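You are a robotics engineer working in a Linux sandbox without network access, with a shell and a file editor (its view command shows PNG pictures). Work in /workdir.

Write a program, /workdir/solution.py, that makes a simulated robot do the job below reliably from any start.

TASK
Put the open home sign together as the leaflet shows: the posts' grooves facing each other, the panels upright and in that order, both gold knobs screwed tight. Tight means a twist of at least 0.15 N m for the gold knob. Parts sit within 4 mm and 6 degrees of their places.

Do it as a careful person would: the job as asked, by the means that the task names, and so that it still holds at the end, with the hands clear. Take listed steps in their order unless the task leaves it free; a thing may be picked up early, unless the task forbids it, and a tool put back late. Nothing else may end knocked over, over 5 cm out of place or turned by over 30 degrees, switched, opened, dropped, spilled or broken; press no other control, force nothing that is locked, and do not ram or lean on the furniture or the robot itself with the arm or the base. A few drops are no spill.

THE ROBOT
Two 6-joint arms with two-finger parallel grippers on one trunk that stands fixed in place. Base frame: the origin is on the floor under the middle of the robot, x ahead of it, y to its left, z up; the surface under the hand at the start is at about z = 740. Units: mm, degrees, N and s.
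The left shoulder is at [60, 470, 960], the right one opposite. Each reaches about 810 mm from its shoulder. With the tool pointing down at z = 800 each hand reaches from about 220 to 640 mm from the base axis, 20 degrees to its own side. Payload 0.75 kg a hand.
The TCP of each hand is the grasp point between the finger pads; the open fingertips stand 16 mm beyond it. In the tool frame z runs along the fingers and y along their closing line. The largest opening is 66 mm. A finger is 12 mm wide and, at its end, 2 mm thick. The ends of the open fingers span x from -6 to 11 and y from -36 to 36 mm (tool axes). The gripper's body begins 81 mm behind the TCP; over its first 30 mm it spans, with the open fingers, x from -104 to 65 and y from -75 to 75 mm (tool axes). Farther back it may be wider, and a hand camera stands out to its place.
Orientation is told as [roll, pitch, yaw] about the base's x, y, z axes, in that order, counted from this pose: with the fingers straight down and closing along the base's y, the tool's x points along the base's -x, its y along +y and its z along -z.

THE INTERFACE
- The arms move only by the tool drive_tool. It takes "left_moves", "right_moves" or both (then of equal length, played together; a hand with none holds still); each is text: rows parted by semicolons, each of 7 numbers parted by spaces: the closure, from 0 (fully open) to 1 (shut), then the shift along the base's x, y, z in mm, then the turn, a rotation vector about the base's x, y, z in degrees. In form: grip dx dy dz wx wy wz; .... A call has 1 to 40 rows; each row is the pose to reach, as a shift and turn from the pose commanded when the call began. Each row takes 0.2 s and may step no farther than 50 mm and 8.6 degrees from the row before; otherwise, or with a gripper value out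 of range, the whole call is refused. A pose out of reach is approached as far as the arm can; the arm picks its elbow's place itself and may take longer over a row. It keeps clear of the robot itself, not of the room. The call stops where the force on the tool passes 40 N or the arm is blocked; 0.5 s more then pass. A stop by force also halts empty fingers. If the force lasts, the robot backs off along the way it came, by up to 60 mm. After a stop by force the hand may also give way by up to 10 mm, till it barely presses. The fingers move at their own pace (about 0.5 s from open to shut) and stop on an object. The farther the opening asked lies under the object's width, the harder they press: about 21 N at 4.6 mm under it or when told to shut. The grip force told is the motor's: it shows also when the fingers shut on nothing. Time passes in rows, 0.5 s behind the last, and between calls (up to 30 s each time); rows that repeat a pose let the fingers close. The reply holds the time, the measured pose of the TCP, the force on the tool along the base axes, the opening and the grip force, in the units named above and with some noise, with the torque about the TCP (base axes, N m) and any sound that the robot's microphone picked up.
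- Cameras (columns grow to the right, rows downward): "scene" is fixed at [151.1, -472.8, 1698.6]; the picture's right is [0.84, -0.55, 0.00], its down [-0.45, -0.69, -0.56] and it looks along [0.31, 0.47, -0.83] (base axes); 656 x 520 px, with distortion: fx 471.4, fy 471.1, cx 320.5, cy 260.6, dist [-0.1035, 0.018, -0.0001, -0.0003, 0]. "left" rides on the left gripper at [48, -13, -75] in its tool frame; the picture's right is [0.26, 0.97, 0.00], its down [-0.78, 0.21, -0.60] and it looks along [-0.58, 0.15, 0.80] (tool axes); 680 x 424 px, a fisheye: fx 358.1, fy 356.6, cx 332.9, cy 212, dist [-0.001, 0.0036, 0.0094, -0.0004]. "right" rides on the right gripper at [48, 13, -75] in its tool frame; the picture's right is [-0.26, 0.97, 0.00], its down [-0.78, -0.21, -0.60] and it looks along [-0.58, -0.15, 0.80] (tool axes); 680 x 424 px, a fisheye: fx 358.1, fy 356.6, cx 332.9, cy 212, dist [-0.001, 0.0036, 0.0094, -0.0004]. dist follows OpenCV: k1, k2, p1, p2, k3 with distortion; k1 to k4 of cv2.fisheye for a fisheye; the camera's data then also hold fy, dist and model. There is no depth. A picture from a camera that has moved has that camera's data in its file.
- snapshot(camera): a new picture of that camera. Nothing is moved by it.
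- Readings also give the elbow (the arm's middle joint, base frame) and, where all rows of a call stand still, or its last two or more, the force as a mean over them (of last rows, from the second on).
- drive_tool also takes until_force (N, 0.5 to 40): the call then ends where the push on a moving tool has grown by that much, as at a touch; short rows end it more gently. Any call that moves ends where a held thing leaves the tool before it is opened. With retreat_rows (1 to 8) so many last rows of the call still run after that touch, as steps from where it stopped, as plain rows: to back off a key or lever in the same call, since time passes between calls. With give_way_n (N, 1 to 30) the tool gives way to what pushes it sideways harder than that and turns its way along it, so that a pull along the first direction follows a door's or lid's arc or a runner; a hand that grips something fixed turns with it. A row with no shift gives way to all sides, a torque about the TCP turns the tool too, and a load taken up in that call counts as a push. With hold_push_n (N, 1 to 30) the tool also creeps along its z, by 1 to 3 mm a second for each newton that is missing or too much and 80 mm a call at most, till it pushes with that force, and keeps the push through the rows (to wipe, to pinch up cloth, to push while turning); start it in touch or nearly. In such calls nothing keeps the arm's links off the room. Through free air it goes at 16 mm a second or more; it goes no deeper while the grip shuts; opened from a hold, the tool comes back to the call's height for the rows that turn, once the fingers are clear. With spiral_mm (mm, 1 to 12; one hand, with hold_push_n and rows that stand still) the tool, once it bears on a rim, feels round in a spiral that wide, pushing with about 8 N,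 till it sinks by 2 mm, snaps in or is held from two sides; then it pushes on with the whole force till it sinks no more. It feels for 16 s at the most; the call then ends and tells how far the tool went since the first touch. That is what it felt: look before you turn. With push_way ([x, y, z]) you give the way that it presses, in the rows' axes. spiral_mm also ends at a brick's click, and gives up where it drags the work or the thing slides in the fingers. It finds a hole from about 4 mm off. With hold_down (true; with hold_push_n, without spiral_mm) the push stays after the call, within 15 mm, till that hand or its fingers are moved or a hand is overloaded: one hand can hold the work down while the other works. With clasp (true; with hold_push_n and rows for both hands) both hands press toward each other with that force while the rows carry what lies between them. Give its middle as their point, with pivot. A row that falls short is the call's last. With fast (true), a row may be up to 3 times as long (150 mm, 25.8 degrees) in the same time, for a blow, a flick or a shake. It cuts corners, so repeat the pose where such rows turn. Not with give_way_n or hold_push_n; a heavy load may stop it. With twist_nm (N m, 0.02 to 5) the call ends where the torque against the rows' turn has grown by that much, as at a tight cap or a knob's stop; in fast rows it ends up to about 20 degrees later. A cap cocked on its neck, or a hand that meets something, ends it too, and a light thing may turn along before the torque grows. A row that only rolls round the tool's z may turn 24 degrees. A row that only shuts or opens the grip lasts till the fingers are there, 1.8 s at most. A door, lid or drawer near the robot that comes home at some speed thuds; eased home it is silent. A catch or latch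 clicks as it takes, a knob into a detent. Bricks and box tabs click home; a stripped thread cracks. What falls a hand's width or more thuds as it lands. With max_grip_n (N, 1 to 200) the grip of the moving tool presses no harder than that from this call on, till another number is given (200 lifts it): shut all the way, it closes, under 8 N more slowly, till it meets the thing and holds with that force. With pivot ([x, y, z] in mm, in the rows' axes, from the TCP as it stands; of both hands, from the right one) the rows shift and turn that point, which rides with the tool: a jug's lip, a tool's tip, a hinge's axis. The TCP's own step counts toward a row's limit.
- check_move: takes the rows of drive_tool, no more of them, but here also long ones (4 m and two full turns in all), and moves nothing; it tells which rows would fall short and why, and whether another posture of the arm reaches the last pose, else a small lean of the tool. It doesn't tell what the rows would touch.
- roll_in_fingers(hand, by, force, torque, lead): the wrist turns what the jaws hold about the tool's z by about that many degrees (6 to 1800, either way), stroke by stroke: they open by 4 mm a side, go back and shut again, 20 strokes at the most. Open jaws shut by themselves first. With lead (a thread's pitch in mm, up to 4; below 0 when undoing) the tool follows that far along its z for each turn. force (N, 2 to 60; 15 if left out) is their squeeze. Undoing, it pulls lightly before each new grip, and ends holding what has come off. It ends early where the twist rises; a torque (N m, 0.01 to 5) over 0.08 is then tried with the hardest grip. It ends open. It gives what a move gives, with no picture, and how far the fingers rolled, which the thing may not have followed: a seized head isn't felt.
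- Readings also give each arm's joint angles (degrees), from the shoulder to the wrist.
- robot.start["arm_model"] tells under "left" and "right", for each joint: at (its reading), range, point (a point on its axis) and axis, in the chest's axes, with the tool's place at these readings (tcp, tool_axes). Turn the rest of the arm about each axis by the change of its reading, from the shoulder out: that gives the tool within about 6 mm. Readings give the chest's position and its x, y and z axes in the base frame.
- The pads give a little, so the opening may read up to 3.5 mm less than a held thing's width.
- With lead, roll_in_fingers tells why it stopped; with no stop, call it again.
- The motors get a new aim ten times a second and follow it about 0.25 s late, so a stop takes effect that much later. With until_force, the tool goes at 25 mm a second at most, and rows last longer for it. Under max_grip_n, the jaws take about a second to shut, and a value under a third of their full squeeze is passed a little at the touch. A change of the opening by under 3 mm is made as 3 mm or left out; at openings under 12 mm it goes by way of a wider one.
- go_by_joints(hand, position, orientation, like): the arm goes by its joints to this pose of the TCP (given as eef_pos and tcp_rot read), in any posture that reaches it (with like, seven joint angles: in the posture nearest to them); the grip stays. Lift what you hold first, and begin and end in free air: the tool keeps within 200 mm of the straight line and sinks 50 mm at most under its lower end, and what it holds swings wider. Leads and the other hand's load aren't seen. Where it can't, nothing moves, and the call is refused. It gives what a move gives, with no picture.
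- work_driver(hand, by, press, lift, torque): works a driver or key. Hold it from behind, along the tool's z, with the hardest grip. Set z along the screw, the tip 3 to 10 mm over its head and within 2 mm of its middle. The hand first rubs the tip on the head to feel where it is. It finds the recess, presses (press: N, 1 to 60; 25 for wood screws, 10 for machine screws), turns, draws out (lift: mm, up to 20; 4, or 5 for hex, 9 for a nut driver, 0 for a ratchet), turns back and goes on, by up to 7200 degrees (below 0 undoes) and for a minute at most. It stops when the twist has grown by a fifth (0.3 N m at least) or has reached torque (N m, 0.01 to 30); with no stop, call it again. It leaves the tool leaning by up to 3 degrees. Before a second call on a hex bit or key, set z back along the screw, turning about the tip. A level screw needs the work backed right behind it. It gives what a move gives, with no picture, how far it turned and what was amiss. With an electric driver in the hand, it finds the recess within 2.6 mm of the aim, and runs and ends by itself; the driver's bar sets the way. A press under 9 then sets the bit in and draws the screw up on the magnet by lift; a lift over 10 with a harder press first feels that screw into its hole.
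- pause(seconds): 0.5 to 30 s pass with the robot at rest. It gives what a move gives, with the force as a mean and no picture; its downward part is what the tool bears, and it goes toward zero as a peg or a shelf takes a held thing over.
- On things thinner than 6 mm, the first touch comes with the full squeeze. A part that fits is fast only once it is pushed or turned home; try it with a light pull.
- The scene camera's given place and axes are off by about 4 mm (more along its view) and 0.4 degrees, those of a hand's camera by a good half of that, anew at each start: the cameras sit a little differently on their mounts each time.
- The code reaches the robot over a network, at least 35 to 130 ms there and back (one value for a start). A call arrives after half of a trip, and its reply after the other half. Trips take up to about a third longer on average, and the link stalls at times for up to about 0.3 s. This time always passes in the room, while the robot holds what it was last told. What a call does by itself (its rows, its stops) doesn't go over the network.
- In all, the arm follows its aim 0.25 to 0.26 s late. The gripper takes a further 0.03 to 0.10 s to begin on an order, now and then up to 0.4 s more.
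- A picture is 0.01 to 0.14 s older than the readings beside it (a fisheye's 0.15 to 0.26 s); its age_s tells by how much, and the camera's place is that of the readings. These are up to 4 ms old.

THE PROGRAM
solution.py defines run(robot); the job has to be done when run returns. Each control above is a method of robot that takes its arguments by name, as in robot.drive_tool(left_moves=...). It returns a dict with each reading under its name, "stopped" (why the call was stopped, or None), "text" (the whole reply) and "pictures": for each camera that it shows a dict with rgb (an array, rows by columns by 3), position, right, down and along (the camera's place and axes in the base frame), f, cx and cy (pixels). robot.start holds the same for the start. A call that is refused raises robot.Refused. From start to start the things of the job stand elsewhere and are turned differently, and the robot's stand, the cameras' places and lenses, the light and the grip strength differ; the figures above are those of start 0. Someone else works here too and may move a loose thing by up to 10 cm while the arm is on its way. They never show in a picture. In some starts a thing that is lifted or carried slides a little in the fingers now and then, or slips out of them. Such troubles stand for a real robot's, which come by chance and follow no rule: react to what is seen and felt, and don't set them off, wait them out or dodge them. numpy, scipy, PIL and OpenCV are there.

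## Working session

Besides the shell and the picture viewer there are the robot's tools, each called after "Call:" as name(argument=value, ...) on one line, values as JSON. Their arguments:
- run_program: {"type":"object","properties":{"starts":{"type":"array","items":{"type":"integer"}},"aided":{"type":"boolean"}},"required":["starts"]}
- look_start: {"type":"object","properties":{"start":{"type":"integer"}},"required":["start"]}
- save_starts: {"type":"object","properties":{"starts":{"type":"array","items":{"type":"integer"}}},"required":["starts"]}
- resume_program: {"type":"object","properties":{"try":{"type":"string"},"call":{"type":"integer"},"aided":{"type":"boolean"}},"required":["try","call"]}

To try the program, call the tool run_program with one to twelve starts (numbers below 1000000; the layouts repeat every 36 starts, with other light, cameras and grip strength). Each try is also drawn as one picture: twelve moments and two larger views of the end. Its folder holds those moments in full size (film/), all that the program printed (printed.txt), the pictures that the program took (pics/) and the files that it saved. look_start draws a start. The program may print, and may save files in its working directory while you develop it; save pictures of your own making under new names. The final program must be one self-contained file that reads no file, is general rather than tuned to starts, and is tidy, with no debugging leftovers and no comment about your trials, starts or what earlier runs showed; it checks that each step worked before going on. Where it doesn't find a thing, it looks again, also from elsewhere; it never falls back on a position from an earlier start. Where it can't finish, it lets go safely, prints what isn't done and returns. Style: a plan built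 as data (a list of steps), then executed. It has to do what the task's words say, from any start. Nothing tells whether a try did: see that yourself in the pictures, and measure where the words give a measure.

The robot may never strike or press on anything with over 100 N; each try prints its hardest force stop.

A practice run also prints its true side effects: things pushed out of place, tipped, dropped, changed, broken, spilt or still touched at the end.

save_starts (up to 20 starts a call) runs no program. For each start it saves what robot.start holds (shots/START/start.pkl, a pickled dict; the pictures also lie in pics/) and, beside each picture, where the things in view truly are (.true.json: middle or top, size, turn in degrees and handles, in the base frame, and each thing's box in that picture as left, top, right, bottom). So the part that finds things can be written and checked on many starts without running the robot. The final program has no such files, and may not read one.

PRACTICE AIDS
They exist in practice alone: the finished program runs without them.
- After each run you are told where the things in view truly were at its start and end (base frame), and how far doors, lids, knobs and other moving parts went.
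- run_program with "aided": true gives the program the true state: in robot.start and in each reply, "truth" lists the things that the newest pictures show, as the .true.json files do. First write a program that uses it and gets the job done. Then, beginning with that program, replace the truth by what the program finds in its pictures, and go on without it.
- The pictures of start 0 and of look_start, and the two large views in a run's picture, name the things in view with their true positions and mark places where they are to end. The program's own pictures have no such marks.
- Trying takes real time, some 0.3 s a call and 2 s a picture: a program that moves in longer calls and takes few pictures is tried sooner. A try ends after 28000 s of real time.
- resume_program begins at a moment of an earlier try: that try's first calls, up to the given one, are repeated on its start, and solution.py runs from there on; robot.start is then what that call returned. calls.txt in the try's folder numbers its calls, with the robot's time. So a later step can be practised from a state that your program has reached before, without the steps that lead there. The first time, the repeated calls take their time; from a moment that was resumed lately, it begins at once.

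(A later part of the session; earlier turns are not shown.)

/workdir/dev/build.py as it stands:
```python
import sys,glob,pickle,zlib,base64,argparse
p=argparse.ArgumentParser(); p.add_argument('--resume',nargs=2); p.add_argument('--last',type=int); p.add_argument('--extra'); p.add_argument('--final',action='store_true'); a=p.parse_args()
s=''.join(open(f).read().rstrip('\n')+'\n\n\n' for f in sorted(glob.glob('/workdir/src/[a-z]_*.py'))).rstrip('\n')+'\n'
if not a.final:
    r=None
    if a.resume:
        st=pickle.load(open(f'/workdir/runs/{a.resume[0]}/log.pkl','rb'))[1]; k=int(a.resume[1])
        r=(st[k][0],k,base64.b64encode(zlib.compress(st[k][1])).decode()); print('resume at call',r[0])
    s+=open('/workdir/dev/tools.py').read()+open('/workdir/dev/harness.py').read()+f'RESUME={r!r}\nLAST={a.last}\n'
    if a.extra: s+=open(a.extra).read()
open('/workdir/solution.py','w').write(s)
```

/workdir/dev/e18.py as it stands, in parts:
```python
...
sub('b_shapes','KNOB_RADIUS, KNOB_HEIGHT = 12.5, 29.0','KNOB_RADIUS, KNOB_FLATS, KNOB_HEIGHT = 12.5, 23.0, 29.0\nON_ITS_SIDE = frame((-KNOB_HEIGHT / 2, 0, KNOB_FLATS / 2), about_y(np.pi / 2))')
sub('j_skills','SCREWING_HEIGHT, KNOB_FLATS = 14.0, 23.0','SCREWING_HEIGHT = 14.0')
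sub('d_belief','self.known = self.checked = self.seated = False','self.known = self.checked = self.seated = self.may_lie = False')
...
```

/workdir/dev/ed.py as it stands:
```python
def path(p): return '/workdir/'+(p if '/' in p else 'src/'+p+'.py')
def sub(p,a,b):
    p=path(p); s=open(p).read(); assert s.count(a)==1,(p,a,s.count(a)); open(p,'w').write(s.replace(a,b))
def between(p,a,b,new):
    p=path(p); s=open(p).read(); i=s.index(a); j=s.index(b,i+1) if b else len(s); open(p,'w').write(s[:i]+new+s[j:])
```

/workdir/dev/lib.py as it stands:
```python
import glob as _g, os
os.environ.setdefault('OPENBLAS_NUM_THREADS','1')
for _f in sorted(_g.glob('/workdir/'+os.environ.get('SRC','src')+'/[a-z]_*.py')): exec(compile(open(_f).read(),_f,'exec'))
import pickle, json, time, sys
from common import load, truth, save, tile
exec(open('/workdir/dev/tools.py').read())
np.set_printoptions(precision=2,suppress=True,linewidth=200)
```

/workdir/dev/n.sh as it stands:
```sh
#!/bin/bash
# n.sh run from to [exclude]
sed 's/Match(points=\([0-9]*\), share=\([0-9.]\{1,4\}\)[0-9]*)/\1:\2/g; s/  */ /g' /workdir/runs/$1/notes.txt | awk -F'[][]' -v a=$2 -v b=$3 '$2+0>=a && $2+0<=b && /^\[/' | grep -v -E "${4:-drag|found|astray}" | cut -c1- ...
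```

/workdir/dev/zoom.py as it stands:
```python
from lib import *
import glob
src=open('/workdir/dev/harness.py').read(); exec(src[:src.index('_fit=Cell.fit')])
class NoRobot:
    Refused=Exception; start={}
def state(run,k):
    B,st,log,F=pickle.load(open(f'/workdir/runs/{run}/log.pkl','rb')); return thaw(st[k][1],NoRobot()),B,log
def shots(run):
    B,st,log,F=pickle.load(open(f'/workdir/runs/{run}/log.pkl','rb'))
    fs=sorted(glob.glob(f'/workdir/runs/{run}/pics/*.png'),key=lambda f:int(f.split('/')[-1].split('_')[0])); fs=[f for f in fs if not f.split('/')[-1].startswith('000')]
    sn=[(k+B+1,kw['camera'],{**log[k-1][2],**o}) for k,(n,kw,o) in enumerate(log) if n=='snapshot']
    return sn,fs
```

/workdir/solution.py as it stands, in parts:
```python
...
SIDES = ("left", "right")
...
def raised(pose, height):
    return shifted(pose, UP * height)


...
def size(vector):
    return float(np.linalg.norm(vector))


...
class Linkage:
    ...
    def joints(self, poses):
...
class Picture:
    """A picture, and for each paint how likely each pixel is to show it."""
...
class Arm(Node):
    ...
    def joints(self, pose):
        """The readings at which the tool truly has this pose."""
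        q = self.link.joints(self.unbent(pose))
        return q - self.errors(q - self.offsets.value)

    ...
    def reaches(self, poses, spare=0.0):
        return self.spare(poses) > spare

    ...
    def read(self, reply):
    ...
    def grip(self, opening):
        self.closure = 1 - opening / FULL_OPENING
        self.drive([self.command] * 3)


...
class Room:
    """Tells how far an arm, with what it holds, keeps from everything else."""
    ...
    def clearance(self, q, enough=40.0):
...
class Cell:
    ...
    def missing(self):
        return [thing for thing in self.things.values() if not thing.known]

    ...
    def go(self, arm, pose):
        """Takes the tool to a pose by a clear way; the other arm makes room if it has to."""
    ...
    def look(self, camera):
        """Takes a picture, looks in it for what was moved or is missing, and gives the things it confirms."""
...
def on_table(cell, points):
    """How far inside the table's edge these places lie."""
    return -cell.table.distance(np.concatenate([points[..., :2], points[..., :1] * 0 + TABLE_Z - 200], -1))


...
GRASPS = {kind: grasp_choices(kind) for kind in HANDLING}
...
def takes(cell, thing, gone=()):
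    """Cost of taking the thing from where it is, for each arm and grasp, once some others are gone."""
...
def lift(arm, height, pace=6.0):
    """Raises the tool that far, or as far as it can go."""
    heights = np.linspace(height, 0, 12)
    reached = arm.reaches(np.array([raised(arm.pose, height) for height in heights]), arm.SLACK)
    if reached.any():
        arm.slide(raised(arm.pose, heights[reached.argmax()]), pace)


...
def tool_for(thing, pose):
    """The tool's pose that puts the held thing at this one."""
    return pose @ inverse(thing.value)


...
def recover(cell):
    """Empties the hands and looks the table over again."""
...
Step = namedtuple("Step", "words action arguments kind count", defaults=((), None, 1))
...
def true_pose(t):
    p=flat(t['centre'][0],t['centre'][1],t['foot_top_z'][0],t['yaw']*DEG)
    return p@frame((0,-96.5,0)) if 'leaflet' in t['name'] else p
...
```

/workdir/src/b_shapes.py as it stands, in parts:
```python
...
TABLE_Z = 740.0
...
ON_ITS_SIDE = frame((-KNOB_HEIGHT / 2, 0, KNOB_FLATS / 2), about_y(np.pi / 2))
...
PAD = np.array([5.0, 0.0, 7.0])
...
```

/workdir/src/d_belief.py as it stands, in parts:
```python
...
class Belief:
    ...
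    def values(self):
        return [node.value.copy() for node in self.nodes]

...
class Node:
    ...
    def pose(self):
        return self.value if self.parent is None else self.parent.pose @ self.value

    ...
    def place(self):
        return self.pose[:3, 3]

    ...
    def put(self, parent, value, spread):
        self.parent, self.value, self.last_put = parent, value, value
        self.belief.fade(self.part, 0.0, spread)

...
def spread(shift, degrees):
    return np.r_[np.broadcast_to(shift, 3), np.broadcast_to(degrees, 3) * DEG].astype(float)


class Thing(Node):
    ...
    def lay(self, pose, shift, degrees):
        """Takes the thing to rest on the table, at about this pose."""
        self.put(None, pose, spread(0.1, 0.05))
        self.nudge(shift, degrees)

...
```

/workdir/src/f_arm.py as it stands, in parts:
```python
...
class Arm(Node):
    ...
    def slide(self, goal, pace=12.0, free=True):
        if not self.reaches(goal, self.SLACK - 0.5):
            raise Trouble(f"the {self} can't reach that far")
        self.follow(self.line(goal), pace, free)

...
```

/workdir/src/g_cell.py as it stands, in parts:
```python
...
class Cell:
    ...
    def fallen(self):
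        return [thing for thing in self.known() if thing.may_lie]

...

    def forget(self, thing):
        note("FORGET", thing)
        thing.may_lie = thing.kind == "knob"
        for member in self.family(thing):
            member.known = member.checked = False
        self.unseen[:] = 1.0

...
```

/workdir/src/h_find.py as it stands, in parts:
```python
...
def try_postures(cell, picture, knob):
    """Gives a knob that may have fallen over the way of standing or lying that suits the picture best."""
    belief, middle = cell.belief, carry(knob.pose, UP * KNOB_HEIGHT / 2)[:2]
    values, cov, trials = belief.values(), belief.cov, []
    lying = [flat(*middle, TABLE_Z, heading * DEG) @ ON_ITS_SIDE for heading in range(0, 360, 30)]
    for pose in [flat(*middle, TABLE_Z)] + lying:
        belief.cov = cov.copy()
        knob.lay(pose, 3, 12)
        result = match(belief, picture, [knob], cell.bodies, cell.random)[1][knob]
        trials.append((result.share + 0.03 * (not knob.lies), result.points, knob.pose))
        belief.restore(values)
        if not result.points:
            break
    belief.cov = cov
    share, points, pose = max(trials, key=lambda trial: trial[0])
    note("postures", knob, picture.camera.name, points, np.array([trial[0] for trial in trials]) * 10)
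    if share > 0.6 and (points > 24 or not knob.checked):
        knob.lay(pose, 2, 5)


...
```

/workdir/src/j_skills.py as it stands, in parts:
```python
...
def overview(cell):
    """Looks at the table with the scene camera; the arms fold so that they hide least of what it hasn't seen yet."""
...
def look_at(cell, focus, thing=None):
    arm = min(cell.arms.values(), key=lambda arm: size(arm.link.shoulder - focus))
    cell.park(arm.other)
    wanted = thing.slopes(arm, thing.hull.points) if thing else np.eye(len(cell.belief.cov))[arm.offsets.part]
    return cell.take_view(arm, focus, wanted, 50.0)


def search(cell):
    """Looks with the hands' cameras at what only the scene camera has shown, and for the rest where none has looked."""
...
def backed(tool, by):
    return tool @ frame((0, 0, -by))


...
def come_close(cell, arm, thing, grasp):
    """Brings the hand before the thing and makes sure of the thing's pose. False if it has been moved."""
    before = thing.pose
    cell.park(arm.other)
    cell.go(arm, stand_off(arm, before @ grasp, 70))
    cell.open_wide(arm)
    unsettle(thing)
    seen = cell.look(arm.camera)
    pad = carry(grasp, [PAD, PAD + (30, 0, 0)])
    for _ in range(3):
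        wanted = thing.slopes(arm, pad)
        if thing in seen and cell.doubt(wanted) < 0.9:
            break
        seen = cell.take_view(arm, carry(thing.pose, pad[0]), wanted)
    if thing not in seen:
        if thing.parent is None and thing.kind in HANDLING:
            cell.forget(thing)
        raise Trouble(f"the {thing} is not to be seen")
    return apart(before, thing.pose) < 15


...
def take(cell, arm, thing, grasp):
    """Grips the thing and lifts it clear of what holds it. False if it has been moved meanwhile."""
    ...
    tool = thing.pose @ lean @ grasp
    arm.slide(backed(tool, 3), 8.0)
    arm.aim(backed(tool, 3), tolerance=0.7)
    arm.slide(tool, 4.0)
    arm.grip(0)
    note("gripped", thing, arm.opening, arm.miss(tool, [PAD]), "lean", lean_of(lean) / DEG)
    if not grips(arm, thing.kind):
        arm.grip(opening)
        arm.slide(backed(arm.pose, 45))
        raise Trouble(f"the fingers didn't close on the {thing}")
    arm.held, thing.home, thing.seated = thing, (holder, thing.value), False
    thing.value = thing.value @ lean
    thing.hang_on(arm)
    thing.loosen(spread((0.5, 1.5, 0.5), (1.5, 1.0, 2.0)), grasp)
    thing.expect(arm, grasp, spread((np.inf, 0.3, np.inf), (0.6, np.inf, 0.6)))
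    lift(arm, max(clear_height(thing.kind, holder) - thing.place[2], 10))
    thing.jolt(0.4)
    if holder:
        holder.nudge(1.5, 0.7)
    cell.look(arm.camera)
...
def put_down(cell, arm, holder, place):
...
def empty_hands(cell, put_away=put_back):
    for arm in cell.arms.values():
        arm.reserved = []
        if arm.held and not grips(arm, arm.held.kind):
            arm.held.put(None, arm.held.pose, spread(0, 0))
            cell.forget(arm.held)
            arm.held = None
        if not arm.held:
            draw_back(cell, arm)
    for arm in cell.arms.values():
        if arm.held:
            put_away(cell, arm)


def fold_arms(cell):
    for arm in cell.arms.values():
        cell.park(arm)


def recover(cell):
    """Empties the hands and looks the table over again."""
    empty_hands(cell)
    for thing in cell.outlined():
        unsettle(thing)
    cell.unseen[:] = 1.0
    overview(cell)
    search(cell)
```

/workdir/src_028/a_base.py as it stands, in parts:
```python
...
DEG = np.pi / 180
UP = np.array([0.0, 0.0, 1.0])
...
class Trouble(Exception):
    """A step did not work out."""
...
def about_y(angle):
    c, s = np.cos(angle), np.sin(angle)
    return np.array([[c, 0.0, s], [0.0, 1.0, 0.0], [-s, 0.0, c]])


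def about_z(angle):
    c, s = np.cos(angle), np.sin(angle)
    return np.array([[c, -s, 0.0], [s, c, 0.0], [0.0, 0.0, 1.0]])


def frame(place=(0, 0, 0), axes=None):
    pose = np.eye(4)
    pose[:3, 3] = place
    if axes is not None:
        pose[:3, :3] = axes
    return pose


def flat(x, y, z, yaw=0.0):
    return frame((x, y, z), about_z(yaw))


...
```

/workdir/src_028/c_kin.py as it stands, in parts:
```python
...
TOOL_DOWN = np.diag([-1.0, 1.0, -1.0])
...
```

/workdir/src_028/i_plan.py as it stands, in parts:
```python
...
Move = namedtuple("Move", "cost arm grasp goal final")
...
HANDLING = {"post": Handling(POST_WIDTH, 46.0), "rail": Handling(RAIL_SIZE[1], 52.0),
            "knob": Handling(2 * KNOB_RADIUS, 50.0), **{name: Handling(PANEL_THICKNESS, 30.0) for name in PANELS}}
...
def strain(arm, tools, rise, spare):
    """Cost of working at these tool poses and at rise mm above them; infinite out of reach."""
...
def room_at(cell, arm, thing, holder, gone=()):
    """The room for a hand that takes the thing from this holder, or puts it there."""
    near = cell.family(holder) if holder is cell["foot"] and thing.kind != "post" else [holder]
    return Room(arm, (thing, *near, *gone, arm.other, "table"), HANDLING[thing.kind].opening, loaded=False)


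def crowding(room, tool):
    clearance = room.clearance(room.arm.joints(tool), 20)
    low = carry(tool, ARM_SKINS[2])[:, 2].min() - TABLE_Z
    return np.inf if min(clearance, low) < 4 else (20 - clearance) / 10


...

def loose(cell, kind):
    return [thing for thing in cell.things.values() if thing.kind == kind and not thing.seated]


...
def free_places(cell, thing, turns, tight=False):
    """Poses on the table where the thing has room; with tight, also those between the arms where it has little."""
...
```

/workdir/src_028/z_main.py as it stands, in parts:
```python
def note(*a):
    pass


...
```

```bash
cd /workdir/dev; cat > e19.py <<'E'
from ed import *
sub('g_cell','if thing.may_lie]','if thing.may_lie and thing.parent is None]')
sub('g_cell','''        thing.may_lie = thing.kind == "knob"
''','')
sub('g_cell','''    def forget(self, thing):
''','''    def lose(self, thing):
        """A loose part has got away. If it is a knob, it may be lying on its side now."""
        thing.lay(flat(*thing.place[:2], TABLE_Z), 0, 0)
        thing.may_lie = thing.kind == "knob"
        self.forget(thing)

    def forget(self, thing):
''')
sub('j_skills','''thing.kind in HANDLING:
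            cell.forget(thing)''','''thing.kind in HANDLING:
            cell.lose(thing)''')
sub('j_skills','''            arm.held.put(None, arm.held.pose, spread(0, 0))
            cell.forget(arm.held)
''','''            cell.lose(arm.held)
''')
sub('j_skills','''        arm.slide(backed(arm.pose, 45))
        raise Trouble(f"the fingers didn't close on the {thing}")''','''        arm.slide(backed(arm.pose, 45))
        if holder is None:
            cell.lose(thing)
        raise Trouble(f"the fingers didn't close on the {thing}")''')
sub('h_find','''    if share > 0.6 and (points > 24 or not knob.checked):''','''    if share > 0.6 and (points > 24 or not knob.checked) and pose[:3, 2] @ knob.pose[:3, 2] < np.cos(20 * DEG):''')
sub('i_plan','''def loose(cell, kind):''','''def righting_move(cell, knob):
    """Sets a lying knob upright with a slanted grasp. Where no hand gets at it so, it is laid down turned first."""
    slanted, steep = ([frame(UP * 12, about_z(yaw * DEG) @ about_y(-tilt * DEG) @ TOOL_DOWN) @ frame(-PAD) for yaw, tilt in angles]
                      for angles in ([(0, 52), (180, -42)], [(0, 90), (180, -90), (0, 70), (180, -70), (0, 110)]))
    places, moves = free_places(cell, knob, np.arange(18) * np.pi / 9), []
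    ways = np.linalg.norm(places[:, :3, 3] - knob.place, axis=1) / 60
    retake = np.min([strain(arm, places @ ON_ITS_SIDE @ grasp, 32.0, 20.0) for arm in cell.arms.values() for grasp in slanted], 0)
    for arm in cell.arms.values():
        room = room_at(cell, arm, knob, None)
        for grasps, goals, later in (slanted, places, 0.0), (steep, places @ ON_ITS_SIDE, retake + 8):
            for grasp in grasps:
                tool = knob.pose @ grasp
                cost = strain(arm, tool[None], 15.0, 0.0) + crowding(room, tool) + strain(arm, goals @ grasp, 32.0, 9.0) + ways + later
                moves += [Move(cost[k] + crowding(room, goals[k] @ grasp), arm, grasp, goals[k], False)
                          for k in np.argsort(cost)[:20] if np.isfinite(cost[k])]
    moves = [move for move in moves if np.isfinite(move.cost)]
    if not moves:
        raise Trouble(f"no grasp gets at the fallen {knob}")
    return min(moves, key=lambda move: move.cost)


def loose(cell, kind):''')
sub('j_skills','''def fold_arms(cell):''','''def stand_up(cell, knob):
    """Looks closely at a knob that may have fallen over, and sets it upright till it is seen to stand."""
    for _ in range(8):
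        if not any(knob in look_at(cell, knob.place, knob) for _ in range(3)):
            cell.lose(knob)
            break
        if not knob.lies:
            knob.may_lie = False
            return
        move = righting_move(cell, knob)
        note("right", knob, move.cost, move.arm, "tilt", np.arccos(-move.grasp[2, 2]) / DEG, knob.place, knob.pose[:3, 2], move.goal[:3, 3], move.goal[:3, 2])
        if take(cell, move.arm, knob, move.grasp):
            put_down(cell, move.arm, None, move.goal)
    raise Trouble(f"the {knob} doesn't stand")


def fold_arms(cell):''')
sub('j_skills','''    cell.unseen[:] = 1.0
    overview(cell)
    search(cell)''','''    cell.unseen[:] = 1.0
    overview(cell)
    search(cell)
    for knob in cell.fallen():
        stand_up(cell, knob)''')
E
python e19.py; python - <<'E'
from zoom import *
import time
for run in ['028_start0','028_start25','028_start6']:
  for stepno in (3,11):
    cell,B,log=state(run,stepno)
    for t in cell.things.values(): t.may_lie=False
    k=loose(cell,'knob')[0]; p=k.place.copy(); out=[]; t0=time.time()
    for h in range(0,360,45):
        k.lay(flat(p[0],p[1],TABLE_Z,h*DEG)@ON_ITS_SIDE,2,5)
        try: m=righting_move(cell,k); out.append('%d:%s%.0f/%.0f'%(h,m.arm.side[0],np.arccos(-m.grasp[2,2])/DEG,m.cost))
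        except Trouble as e: out.append('%d:-'%h)
    print(run,stepno,p[:2].round(),*out,'%.1fs'%((time.time()-t0)/8))
E
```

```text
028_start0 3 [581. 299.] 0:l90/8 45:l90/8 90:l42/1 135:l42/0 180:l52/0 225:l90/8 270:l90/8 315:l90/8 0.1s
028_start0 11 [581. 299.] 0:l90/8 45:l90/8 90:l52/0 135:l52/0 180:l52/0 225:l42/1 270:l90/8 315:l90/8 0.1s
028_start25 3 [521. 390.] 0:l90/8 45:l52/0 90:l52/0 135:l52/0 180:l90/8 225:l52/1 270:l52/1 315:l52/2 0.1s
028_start25 11 [519. 389.] 0:l90/8 45:l52/0 90:l52/0 135:l52/0 180:l90/8 225:l52/0 270:l42/0 315:l52/1 0.1s
028_start6 3 [364. 186.] 0:l110/9 45:- 90:l42/2 135:l70/9 180:l42/2 225:- 270:l110/10 315:l90/8 0.1s
028_start6 11 [364. 186.] 0:l110/9 45:- 90:l42/2 135:- 180:l42/2 225:- 270:l110/10 315:l110/10 0.1s
```

```bash
cd /workdir/dev; python - <<'E'
from ed import *
sub('i_plan','[(0, 90), (180, -90), (0, 70), (180, -70), (0, 110)]))','[(yaw, tilt if yaw else -tilt) for yaw in (0, 180) for tilt in (70, 90, 110, 130)]))'.replace('tilt if yaw else -tilt','-tilt if yaw else tilt'))
E
cat > x_drop.py <<'E'
def drop(cell,name,tilt,height):
    knob=cell[name]
    for _ in range(4):
        cost=takes(cell,knob); a,k=np.unravel_index(cost.argmin(),cost.shape); arm=cell.arms[SIDES[a]]; grasp=GRASPS['knob'][0][k]
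        if take(cell,arm,knob,grasp): break
    places=free_places(cell,knob,np.arange(8)*np.pi/4); places=places[on_table(cell,places[:,:3,3])>90]
    goals=raised(places,height)@frame(axes=about_y(tilt*DEG)); tools=tool_for(knob,goals); room=Room(arm)
    ok=np.flatnonzero(arm.reaches(tools,15)&(tools[:,2,2]<-.5)); cell.random.shuffle(ok)
    ok=sorted(ok[:60],key=lambda k:size(goals[k,:3,3]-knob.place))
    k=next(k for k in ok if room.clearance(arm.joints(tools[k]))>8)
    cell.go(arm,tools[k]); note('DROP',knob,knob.place,knob.pose[:3,2])
    arm.grip(50); cell.lose(knob); arm.held=None; lift(arm,40)
    for _ in range(3):
        try: recover(cell); break
        except Trouble as e: note('TROUBLE',e)
    note('AFTER',knob,knob.known,knob.may_lie,knob.place,[(t['centre'],t['tilt']) for t in REC.truth if 'knob' in t['name']])
PLAN=[PLAN[0],Step('drop one',drop,['first knob',60,22]),Step('drop two',drop,['second knob',10,70]),PLAN[-1]]
def perform(cell,step):
    try: step.action(cell,*step.arguments); return True
    except Exception as e: note('TROUBLE',e); return False
E
cd ..; python dev/build.py --extra dev/x_drop.py; python -c "
import importlib.util
s=importlib.util.spec_from_file_location('s','solution.py');m=importlib.util.module_from_spec(s);s.loader.exec_module(m)"; cd dev; cat > t38.py <<'E'
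from zoom import *
for run in ['027_start35','027_start32','023_start23','028_start26','028_start0']:
    cell,B,log=state(run,0); sn,fs=shots(run); cell.leaflet_score=.3
    for t in cell.things.values(): t.may_lie=False
    note=lambda *a: print(run,*a) if a[0]=='found' and a[1].kind=='leaflet' else None
    for (k,cam,o),f in list(zip(sn,fs))[:4]:
        if cam!='scene': continue
        for a in cell.arms.values(): a.read(o)
        pic=Picture(cell.scene,cv2.imread(f)[...,::-1]); cell.snapshot=lambda c:pic
        t0=time.time(); cell.look(cell.scene); print(k,cell.missing(),'%.1fs'%(time.time()-t0))
    print([(t['centre'],t['yaw'],true_pose(t)[:2,3]) for o in log for t in o[2].get('truth',[]) if 'leaf' in t['name']][:1])
E
python t38.py
```

```text
4 [foot, second knob] 8.0s
7 [second knob] 4.3s
10 [second knob] 3.6s
13 [second knob] 3.5s
[([728.0, 171.0, 873.0], -96.0, array([632. , 181.1]))]
4 [] 8.0s
[([764.0, 23.0, 873.0], -90.0, array([667.5,  23. ]))]
4 [] 8.0s
6 [] 3.6s
[([757.0, 149.0, 873.0], -93.0, array([660.6, 154.1]))]
4 [] 7.9s
[([751.0, 18.0, 873.0], -90.0, array([654.5,  18. ]))]
4 [second knob] 8.2s
6 [second knob] 0.2s
8 [second knob] 0.2s
10 [second knob] 0.2s
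[([805.0, 13.0, 873.0], -85.0, array([708.9,   4.6]))]
```

```bash
cd /workdir/dev; sed -i "s/print(k,cell.missing(),/print(run,k,cell.missing(),'%.2f'%cell.leaflet_score,cell['leaflet'].place[:2],'%.0f'%(yaw_of(cell['leaflet'].pose)\/DEG),/" t38.py; python t38.py; bash n.sh 028_start0 0 40 astray | head -20
```

```text
027_start35 4 [foot, second knob] 0.54 [628. 272.] -96 8.2s
027_start35 7 [second knob] 0.78 [628. 212.] -96 4.3s
027_start35 10 [second knob] 0.78 [628. 212.] -96 3.5s
027_start35 13 [second knob] 0.78 [628. 212.] -96 3.6s
[([728.0, 171.0, 873.0], -96.0, array([632. , 181.1]))]
027_start32 4 [] 0.65 [652. -52.] -88 8.1s
[([764.0, 23.0, 873.0], -90.0, array([667.5,  23. ]))]
023_start23 4 [] 0.75 [664. 152.] -92 8.0s
023_start23 6 [] 0.75 [664. 152.] -92 3.6s
[([757.0, 149.0, 873.0], -93.0, array([660.6, 154.1]))]
028_start26 4 [] 0.83 [644.   8.] -88 8.2s
[([751.0, 18.0, 873.0], -90.0, array([654.5,  18. ]))]
028_start0 4 [second knob] 0.92 [712.   0.] -84 8.2s
028_start0 6 [second knob] 0.92 [712.   0.] -84 0.2s
028_start0 8 [second knob] 0.92 [712.   0.] -84 0.2s
028_start0 10 [second knob] 0.92 [712.   0.] -84 0.2s
[([805.0, 13.0, 873.0], -85.0, array([708.9,   4.6]))]
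[0] STEP 0 find the parts
[4] found leaflet 0.92 False
[4] found stand 0.66 False
[4] found block 0.84 False
[4] found foot 0.86 False
[4] found rail 0.99 False
[4] found first knob 0.98 False
[20] jolted first knob 34:0.52 30:0.9 [ 1.2 1.3 -0. 0. 0. 0. ]
[20] found second knob 0.99 False
[39] jolted white panel 95:0.84 96:1.0 [-0.2 -1.8 0.8 -3.5 0.2 0. ]
[39] jolted red panel 68:0.82 67:1.0 [-0.3 2.3 0.4 4.2 0.6 -0.2]
```

Call:
run_program(starts=[104,107,115,116,117,118,119,120,121,122,123,124], aided=true)

```text
start 104: the program ran to its end; ended at 422 s after 179 calls; force stops 0; side effects: none; picture: runs/029_start104/film.png
truly, at the start (base frame, mm): black sign foot middle [447.0, -85.0, 752.0], turned 85.0 degrees; white grooved post middle [327.0, 134.0, 833.0], turned -78.0 degrees; white grooved post middle [405.0, 151.0, 833.0], turned -78.0 degrees; white times panel middle [420.0, -341.0, 764.0], turned -98.0 degrees; blue sale panel middle [539.0, -357.0, 782.0], turned -98.0 degrees; red open home panel middle [480.0, -349.0, 766.0], turned -98.0 degrees; white top rail middle [436.0, 311.0, 746.0], turned 13.0 degrees; gold knob middle [336.0, -156.0, 754.0], turned 111.0 degrees; gold knob middle [548.0, -82.0, 754.0], turned 159.0 degrees; post block middle [366.0, 143.0, 754.0], turned -78.0 degrees; panel stand middle [480.0, -349.0, 749.0], turned -98.0 degrees
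truly, at the end (base frame, mm): black sign foot middle [447.0, -85.0, 752.0], turned 85.0 degrees; white grooved post middle [327.0, 134.0, 833.0], turned -78.0 degrees; white grooved post middle [405.0, 151.0, 833.0], turned -78.0 degrees; white times panel middle [420.0, -341.0, 764.0], turned -98.0 degrees; blue sale panel middle [539.0, -357.0, 782.0], turned -98.0 degrees; red open home panel middle [480.0, -349.0, 766.0], turned -98.0 degrees; white top rail middle [436.0, 311.0, 746.0], turned 13.0 degrees; gold knob middle [337.0, -109.0, 751.0], turned 10.0 degrees
ALL DONE | caught 0 moved 0 calls 179 tows 0 trouble 1 bug 0

start 107: the program ran to its end; ended at 1035 s after 550 calls; force stops 0; side effects: none; picture: runs/029_start107/film.png
truly, at the start (base frame, mm): black sign foot middle [392.0, 117.0, 752.0], turned -80.0 degrees; white grooved post middle [441.0, 320.0, 833.0], turned -88.0 degrees; white grooved post middle [521.0, 323.0, 833.0], turned -88.0 degrees; white times panel middle [284.0, -203.0, 764.0], turned -98.0 degrees; blue sale panel middle [403.0, -220.0, 782.0], turned -98.0 degrees; red open home panel middle [343.0, -211.0, 766.0], turned -98.0 degrees; white top rail middle [382.0, 455.0, 746.0], turned 13.0 degrees; gold knob middle [519.0, 111.0, 754.0], turned 100.0 degrees; gold knob middle [570.0, 209.0, 754.0], turned 171.0 degrees; post block middle [481.0, 322.0, 754.0], turned -88.0 degrees; panel stand middle [343.0, -211.0, 749.0], turned -98.0 degrees
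truly, at the end (base frame, mm): black sign foot middle [392.0, 117.0, 752.0], turned -80.0 degrees; white grooved post middle [441.0, 320.0, 833.0], turned -87.0 degrees; white grooved post middle [521.0, 324.0, 833.0], turned -87.0 degrees; white times panel middle [284.0, -203.0, 764.0], turned -98.0 degrees; blue sale panel middle [403.0, -220.0, 782.0], turned -98.0 degrees; red open home panel middle [343.0, -211.0, 766.0], turned -98.0 degrees; white top rail middle [382.0, 455.0, 746.0], turned 13.0 degrees; gold knob middle [579.0, 176.0, 751.0], turned 89.0 degrees; gold knob middle [586.0, 337.0, 751.0], turned -152.0 degrees
ALL DONE | caught 0 moved 0 calls 550 tows 0 trouble 6 bug 0

start 115: the program ran to its end; ended at 740 s after 344 calls; force stops 0; side effects: none; picture: runs/029_start115/film.png
truly, at the start (base frame, mm): black sign foot middle [407.0, -79.0, 752.0], turned -111.0 degrees; white grooved post middle [326.0, 126.0, 833.0], turned -74.0 degrees; white grooved post middle [403.0, 148.0, 833.0], turned -74.0 degrees; white times panel middle [325.0, -374.0, 764.0], turned -76.0 degrees; blue sale panel middle [442.0, -346.0, 782.0], turned -76.0 degrees; red open home panel middle [383.0, -360.0, 766.0], turned -76.0 degrees; white top rail middle [382.0, 337.0, 746.0], turned 147.0 degrees; gold knob middle [557.0, 149.0, 754.0], turned 129.0 degrees; gold knob middle [579.0, -62.0, 754.0], turned -104.0 degrees; post block middle [364.0, 137.0, 754.0], turned -74.0 degrees; panel stand middle [383.0, -360.0, 749.0], turned -76.0 degrees
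truly, at the end (base frame, mm): black sign foot middle [407.0, -79.0, 752.0], turned -111.0 degrees; white grooved post middle [326.0, 126.0, 833.0], turned -74.0 degrees; white grooved post middle [403.0, 148.0, 833.0], turned -74.0 degrees; white times panel middle [325.0, -374.0, 764.0], turned -76.0 degrees; blue sale panel middle [442.0, -346.0, 782.0], turned -76.0 degrees; red open home panel middle [383.0, -360.0, 766.0], turned -76.0 degrees; white top rail middle [382.0, 337.0, 746.0], turned 147.0 degrees; gold knob middle [517.0, 154.0, 754.0], turned -33.0 degrees; gold knob middle [579.0, -146.0, 754.0], turned -122.0 degrees
ALL DONE | caught 0 moved 0 calls 344 tows 0 trouble 2 bug 0

start 116: the program ran to its end; ended at 161 s after 72 calls; force stops 0; side effects: none; picture: runs/029_start116/film.png
truly, at the start (base frame, mm): black sign foot middle [511.0, 111.0, 752.0], turned 129.0 degrees; white grooved post middle [488.0, 322.0, 833.0], turned -89.0 degrees; white grooved post middle [568.0, 323.0, 833.0], turned -89.0 degrees; white times panel middle [473.0, -202.0, 764.0], turned -115.0 degrees; blue sale panel middle [582.0, -252.0, 782.0], turned -115.0 degrees; red open home panel middle [528.0, -227.0, 766.0], turned -115.0 degrees; white top rail middle [410.0, 442.0, 746.0], turned -11.0 degrees; gold knob middle [300.0, 64.0, 754.0], turned 84.0 degrees; gold knob middle [353.0, 147.0, 754.0], turned 165.0 degrees; post block middle [528.0, 323.0, 754.0], turned -89.0 degrees; panel stand middle [528.0, -227.0, 749.0], turned -115.0 degrees
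truly, at the end (base frame, mm): black sign foot middle [511.0, 111.0, 752.0], turned 129.0 degrees; white grooved post middle [488.0, 322.0, 833.0], turned -89.0 degrees; white grooved post middle [568.0, 323.0, 833.0], turned -89.0 degrees; white times panel middle [473.0, -202.0, 764.0], turned -115.0 degrees; blue sale panel middle [582.0, -252.0, 782.0], turned -115.0 degrees; red open home panel middle [528.0, -227.0, 766.0], turned -115.0 degrees; white top rail middle [410.0, 442.0, 746.0], turned -11.0 degrees; gold knob middle [301.0, 63.0, 754.0], turned 84.0 degrees; gold knob middle [353.0, 147.0, 754.0], turned 165.0 degrees
GAVE UP at 1 | caught 0 moved 0 calls 72 tows 0 trouble 1 bug 1

start 117: the program ran to its end; ended at 165 s after 73 calls; force stops 0; side effects: none; picture: runs/029_start117/film.png
truly, at the start (base frame, mm): black sign foot middle [489.0, 55.0, 752.0], turned -65.0 degrees; white grooved post middle [502.0, 261.0, 833.0], turned -78.0 degrees; white grooved post middle [580.0, 278.0, 833.0], turned -78.0 degrees; white times panel middle [408.0, -269.0, 764.0], turned -57.0 degrees; blue sale panel middle [509.0, -204.0, 782.0], turned -57.0 degrees; red open home panel middle [459.0, -237.0, 766.0], turned -57.0 degrees; white top rail middle [404.0, 406.0, 746.0], turned 152.0 degrees; gold knob middle [355.0, 106.0, 754.0], turned -165.0 degrees; gold knob middle [315.0, 238.0, 754.0], turned 77.0 degrees; panel stand middle [459.0, -237.0, 749.0], turned -57.0 degrees; post block middle [541.0, 270.0, 754.0], turned -78.0 degrees
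truly, at the end (base frame, mm): black sign foot middle [489.0, 55.0, 752.0], turned -65.0 degrees; white grooved post middle [502.0, 261.0, 833.0], turned -78.0 degrees; white grooved post middle [580.0, 278.0, 833.0], turned -78.0 degrees; white times panel middle [408.0, -269.0, 764.0], turned -57.0 degrees; blue sale panel middle [509.0, -204.0, 782.0], turned -57.0 degrees; red open home panel middle [459.0, -237.0, 766.0], turned -57.0 degrees; white top rail middle [404.0, 406.0, 746.0], turned 152.0 degrees; gold knob middle [356.0, 105.0, 754.0], turned -165.0 degrees; gold knob middle [315.0, 238.0, 754.0], turned 77.0 degrees
GAVE UP at 1 | caught 0 moved 0 calls 73 tows 0 trouble 1 bug 1

start 118: the program ran to its end; ended at 169 s after 73 calls; force stops 0; side effects: none; picture: runs/029_start118/film.png
truly, at the start (base frame, mm): black sign foot middle [486.0, -17.0, 752.0], turned 2.0 degrees; white grooved post middle [489.0, 211.0, 833.0], turned -123.0 degrees; white grooved post middle [556.0, 168.0, 833.0], turned -123.0 degrees; white times panel middle [361.0, -313.0, 764.0], turned -94.0 degrees; blue sale panel middle [480.0, -323.0, 782.0], turned -94.0 degrees; red open home panel middle [421.0, -318.0, 766.0], turned -94.0 degrees; white top rail middle [397.0, 463.0, 746.0], turned -62.0 degrees; gold knob middle [346.0, -134.0, 754.0], turned 67.0 degrees; gold knob middle [346.0, 114.0, 754.0], turned 30.0 degrees; panel stand middle [421.0, -318.0, 749.0], turned -94.0 degrees; post block middle [522.0, 189.0, 754.0], turned -123.0 degrees
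truly, at the end (base frame, mm): black sign foot middle [486.0, -17.0, 752.0], turned 2.0 degrees; white grooved post middle [489.0, 211.0, 833.0], turned -123.0 degrees; white grooved post middle [556.0, 168.0, 833.0], turned -123.0 degrees; white times panel middle [361.0, -313.0, 764.0], turned -94.0 degrees; blue sale panel middle [480.0, -323.0, 782.0], turned -94.0 degrees; red open home panel middle [421.0, -318.0, 766.0], turned -94.0 degrees; white top rail middle [397.0, 463.0, 746.0], turned -62.0 degrees; gold knob middle [346.0, -134.0, 754.0], turned 67.0 degrees; gold knob middle [348.0, 112.0, 754.0], turned 29.0 degrees
GAVE UP at 1 | caught 0 moved 0 calls 73 tows 0 trouble 1 bug 1

start 119: the program ran to its end; ended at 516 s after 218 calls; force stops 0; side effects: none; picture: runs/029_start119/film.png
truly, at the start (base frame, mm): black sign foot middle [427.0, 39.0, 752.0], turned -160.0 degrees; white grooved post middle [383.0, 233.0, 833.0], turned -89.0 degrees; white grooved post middle [463.0, 235.0, 833.0], turned -89.0 degrees; white times panel middle [405.0, -264.0, 764.0], turned -108.0 degrees; blue sale panel middle [519.0, -300.0, 782.0], turned -108.0 degrees; red open home panel middle [462.0, -282.0, 766.0], turned -108.0 degrees; white top rail middle [507.0, 447.0, 746.0], turned -177.0 degrees; gold knob middle [290.0, 210.0, 754.0], turned -179.0 degrees; gold knob middle [560.0, 217.0, 754.0], turned -126.0 degrees; post block middle [423.0, 234.0, 754.0], turned -89.0 degrees; panel stand middle [462.0, -282.0, 749.0], turned -108.0 degrees
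truly, at the end (base frame, mm): black sign foot middle [427.0, 39.0, 752.0], turned -160.0 degrees; white grooved post middle [383.0, 233.0, 833.0], turned -89.0 degrees; white grooved post middle [463.0, 235.0, 833.0], turned -89.0 degrees; white times panel middle [405.0, -264.0, 764.0], turned -108.0 degrees; blue sale panel middle [519.0, -300.0, 782.0], turned -108.0 degrees; red open home panel middle [462.0, -282.0, 766.0], turned -108.0 degrees; white top rail middle [507.0, 447.0, 746.0], turned -177.0 degrees; gold knob middle [436.0, 148.0, 754.0], turned -93.0 degrees; gold knob middle [554.0, 298.0, 754.0], turned 32.0 degrees
ALL DONE | caught 0 moved 0 calls 218 tows 0 trouble 2 bug 0

start 120: the program ran to its end; ended at 703 s after 316 calls; force stops 0; side effects: none; picture: runs/029_start120/film.png
truly, at the start (base frame, mm): black sign foot middle [428.0, -85.0, 752.0], turned 177.0 degrees; white grooved post middle [335.0, 61.0, 833.0], turned -65.0 degrees; white grooved post middle [408.0, 95.0, 833.0], turned -65.0 degrees; white times panel middle [399.0, -430.0, 764.0], turned -77.0 degrees; blue sale panel middle [516.0, -403.0, 782.0], turned -77.0 degrees; red open home panel middle [458.0, -417.0, 766.0], turned -77.0 degrees; white top rail middle [444.0, 293.0, 746.0], turned -9.0 degrees; gold knob middle [509.0, -201.0, 754.0], turned -19.0 degrees; gold knob middle [605.0, -212.0, 754.0], turned 58.0 degrees; post block middle [372.0, 78.0, 754.0], turned -65.0 degrees; panel stand middle [458.0, -417.0, 749.0], turned -77.0 degrees; sign leaflet middle [774.0, -188.0, 873.0], turned -93.0 degrees
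truly, at the end (base frame, mm): black sign foot middle [428.0, -85.0, 752.0], turned 177.0 degrees; white grooved post middle [335.0, 61.0, 833.0], turned -65.0 degrees; white grooved post middle [408.0, 95.0, 833.0], turned -65.0 degrees; white times panel middle [399.0, -430.0, 764.0], turned -77.0 degrees; blue sale panel middle [516.0, -403.0, 782.0], turned -77.0 degrees; red open home panel middle [458.0, -417.0, 766.0], turned -77.0 degrees; white top rail middle [444.0, 293.0, 746.0], turned -9.0 degrees; gold knob middle [552.0, -212.0, 754.0], turned -158.0 degrees; gold knob middle [612.0, -211.0, 754.0], turned -53.0 degrees
ALL DONE | caught 0 moved 0 calls 316 tows 0 trouble 1 bug 0

start 121: the program ran to its end; ended at 743 s after 362 calls; force stops 0; side effects: none; picture: runs/029_start121/film.png
truly, at the start (base frame, mm): black sign foot middle [403.0, -69.0, 752.0], turned -74.0 degrees; white grooved post middle [490.0, 164.0, 833.0], turned -77.0 degrees; white grooved post middle [568.0, 182.0, 833.0], turned -77.0 degrees; white times panel middle [312.0, -358.0, 764.0], turned -87.0 degrees; blue sale panel middle [431.0, -352.0, 782.0], turned -87.0 degrees; red open home panel middle [372.0, -355.0, 766.0], turned -87.0 degrees; white top rail middle [409.0, 338.0, 746.0], turned -30.0 degrees; gold knob middle [342.0, 165.0, 754.0], turned -180.0 degrees; gold knob middle [575.0, -145.0, 754.0], turned -13.0 degrees; post block middle [529.0, 173.0, 754.0], turned -77.0 degrees; panel stand middle [372.0, -355.0, 749.0], turned -87.0 degrees
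truly, at the end (base frame, mm): black sign foot middle [403.0, -69.0, 752.0], turned -74.0 degrees; white grooved post middle [490.0, 164.0, 833.0], turned -77.0 degrees; white grooved post middle [568.0, 182.0, 833.0], turned -77.0 degrees; white times panel middle [312.0, -358.0, 764.0], turned -87.0 degrees; blue sale panel middle [431.0, -352.0, 782.0], turned -87.0 degrees; red open home panel middle [372.0, -355.0, 766.0], turned -87.0 degrees; white top rail middle [409.0, 338.0, 746.0], turned -30.0 degrees; gold knob middle [316.0, 87.0, 754.0], turned 11.0 degrees; gold knob middle [585.0, -149.0, 754.0], turned -142.0 degrees
ALL DONE | caught 0 moved 0 calls 362 tows 0 trouble 1 bug 0

start 122: the program ran to its end; ended at 169 s after 80 calls; force stops 0; side effects: none; picture: runs/029_start122/film.png
truly, at the start (base frame, mm): black sign foot middle [428.0, 37.0, 752.0], turned -176.0 degrees; white grooved post middle [444.0, 257.0, 833.0], turned -85.0 degrees; white grooved post middle [523.0, 264.0, 833.0], turned -85.0 degrees; white times panel middle [473.0, -259.0, 764.0], turned -105.0 degrees; blue sale panel middle [588.0, -291.0, 782.0], turned -105.0 degrees; red open home panel middle [531.0, -275.0, 766.0], turned -105.0 degrees; white top rail middle [490.0, 374.0, 746.0], turned -162.0 degrees; gold knob middle [503.0, -66.0, 754.0], turned 161.0 degrees; gold knob middle [403.0, 140.0, 754.0], turned -100.0 degrees; post block middle [484.0, 260.0, 754.0], turned -85.0 degrees; panel stand middle [531.0, -275.0, 749.0], turned -105.0 degrees
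truly, at the end (base frame, mm): black sign foot middle [428.0, 37.0, 752.0], turned -176.0 degrees; white grooved post middle [444.0, 257.0, 833.0], turned -85.0 degrees; white grooved post middle [523.0, 264.0, 833.0], turned -85.0 degrees; white times panel middle [473.0, -259.0, 764.0], turned -105.0 degrees; blue sale panel middle [588.0, -291.0, 782.0], turned -105.0 degrees; red open home panel middle [531.0, -275.0, 766.0], turned -105.0 degrees; white top rail middle [490.0, 374.0, 746.0], turned -162.0 degrees; gold knob middle [503.0, -66.0, 754.0], turned 161.0 degrees; gold knob middle [405.0, 138.0, 754.0], turned -101.0 degrees
GAVE UP at 1 | caught 0 moved 0 calls 80 tows 0 trouble 1 bug 1

start 123: the program ran to its end; ended at 180 s after 74 calls; force stops 0; side effects: none; picture: runs/029_start123/film.png
truly, at the start (base frame, mm): black sign foot middle [364.0, -29.0, 752.0], turned -63.0 degrees; white grooved post middle [346.0, 242.0, 833.0], turned -75.0 degrees; white grooved post middle [423.0, 263.0, 833.0], turned -75.0 degrees; white times panel middle [316.0, -322.0, 764.0], turned -102.0 degrees; blue sale panel middle [434.0, -347.0, 782.0], turned -102.0 degrees; red open home panel middle [375.0, -334.0, 766.0], turned -102.0 degrees; white top rail middle [433.0, 428.0, 746.0], turned -14.0 degrees; gold knob middle [476.0, 166.0, 754.0], turned 12.0 degrees; gold knob middle [501.0, 78.0, 754.0], turned -98.0 degrees; post block middle [384.0, 252.0, 754.0], turned -75.0 degrees; panel stand middle [375.0, -334.0, 749.0], turned -102.0 degrees; sign leaflet middle [759.0, 97.0, 873.0], turned -106.0 degrees
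truly, at the end (base frame, mm): black sign foot middle [431.0, -59.0, 752.0], turned -66.0 degrees; white grooved post middle [346.0, 242.0, 833.0], turned -75.0 degrees; white grooved post middle [423.0, 263.0, 833.0], turned -75.0 degrees; white times panel middle [316.0, -322.0, 764.0], turned -102.0 degrees; blue sale panel middle [434.0, -347.0, 782.0], turned -102.0 degrees; red open home panel middle [375.0, -334.0, 766.0], turned -102.0 degrees; white top rail middle [433.0, 428.0, 746.0], turned -14.0 degrees; gold knob middle [477.0, 165.0, 754.0], turned 11.0 degrees; gold knob middle [501.0, 78.0, 754.0], turned -98.0 degrees
GAVE UP at 1 | caught 0 moved 0 calls 74 tows 0 trouble 1 bug 1

start 124: the program ran to its end; ended at 195 s after 84 calls; force stops 0; side effects: none; picture: runs/029_start124/film.png
truly, at the start (base frame, mm): black sign foot middle [470.0, -35.0, 752.0], turned 115.0 degrees; white grooved post middle [321.0, 225.0, 833.0], turned -77.0 degrees; white grooved post middle [399.0, 243.0, 833.0], turned -77.0 degrees; white times panel middle [442.0, -337.0, 764.0], turned -67.0 degrees; blue sale panel middle [552.0, -290.0, 782.0], turned -67.0 degrees; red open home panel middle [497.0, -314.0, 766.0], turned -67.0 degrees; white top rail middle [527.0, 412.0, 746.0], turned 67.0 degrees; gold knob middle [300.0, -136.0, 754.0], turned -100.0 degrees; gold knob middle [364.0, -335.0, 754.0], turned -156.0 degrees; panel stand middle [497.0, -314.0, 749.0], turned -67.0 degrees; post block middle [360.0, 234.0, 754.0], turned -77.0 degrees; sign leaflet middle [762.0, -76.0, 873.0], turned -88.0 degrees
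truly, at the end (base frame, mm): black sign foot middle [470.0, -35.0, 752.0], turned 115.0 degrees; white grooved post middle [321.0, 225.0, 833.0], turned -77.0 degrees; white grooved post middle [399.0, 243.0, 833.0], turned -77.0 degrees; white times panel middle [442.0, -337.0, 764.0], turned -67.0 degrees; blue sale panel middle [552.0, -290.0, 782.0], turned -67.0 degrees; red open home panel middle [497.0, -314.0, 766.0], turned -67.0 degrees; white top rail middle [527.0, 412.0, 746.0], turned 67.0 degrees; gold knob middle [302.0, -134.0, 754.0], turned -113.0 degrees; gold knob middle [364.0, -335.0, 754.0], turned -156.0 degrees
GAVE UP at 1 | caught 0 moved 0 calls 84 tows 0 trouble 1 bug 1
```

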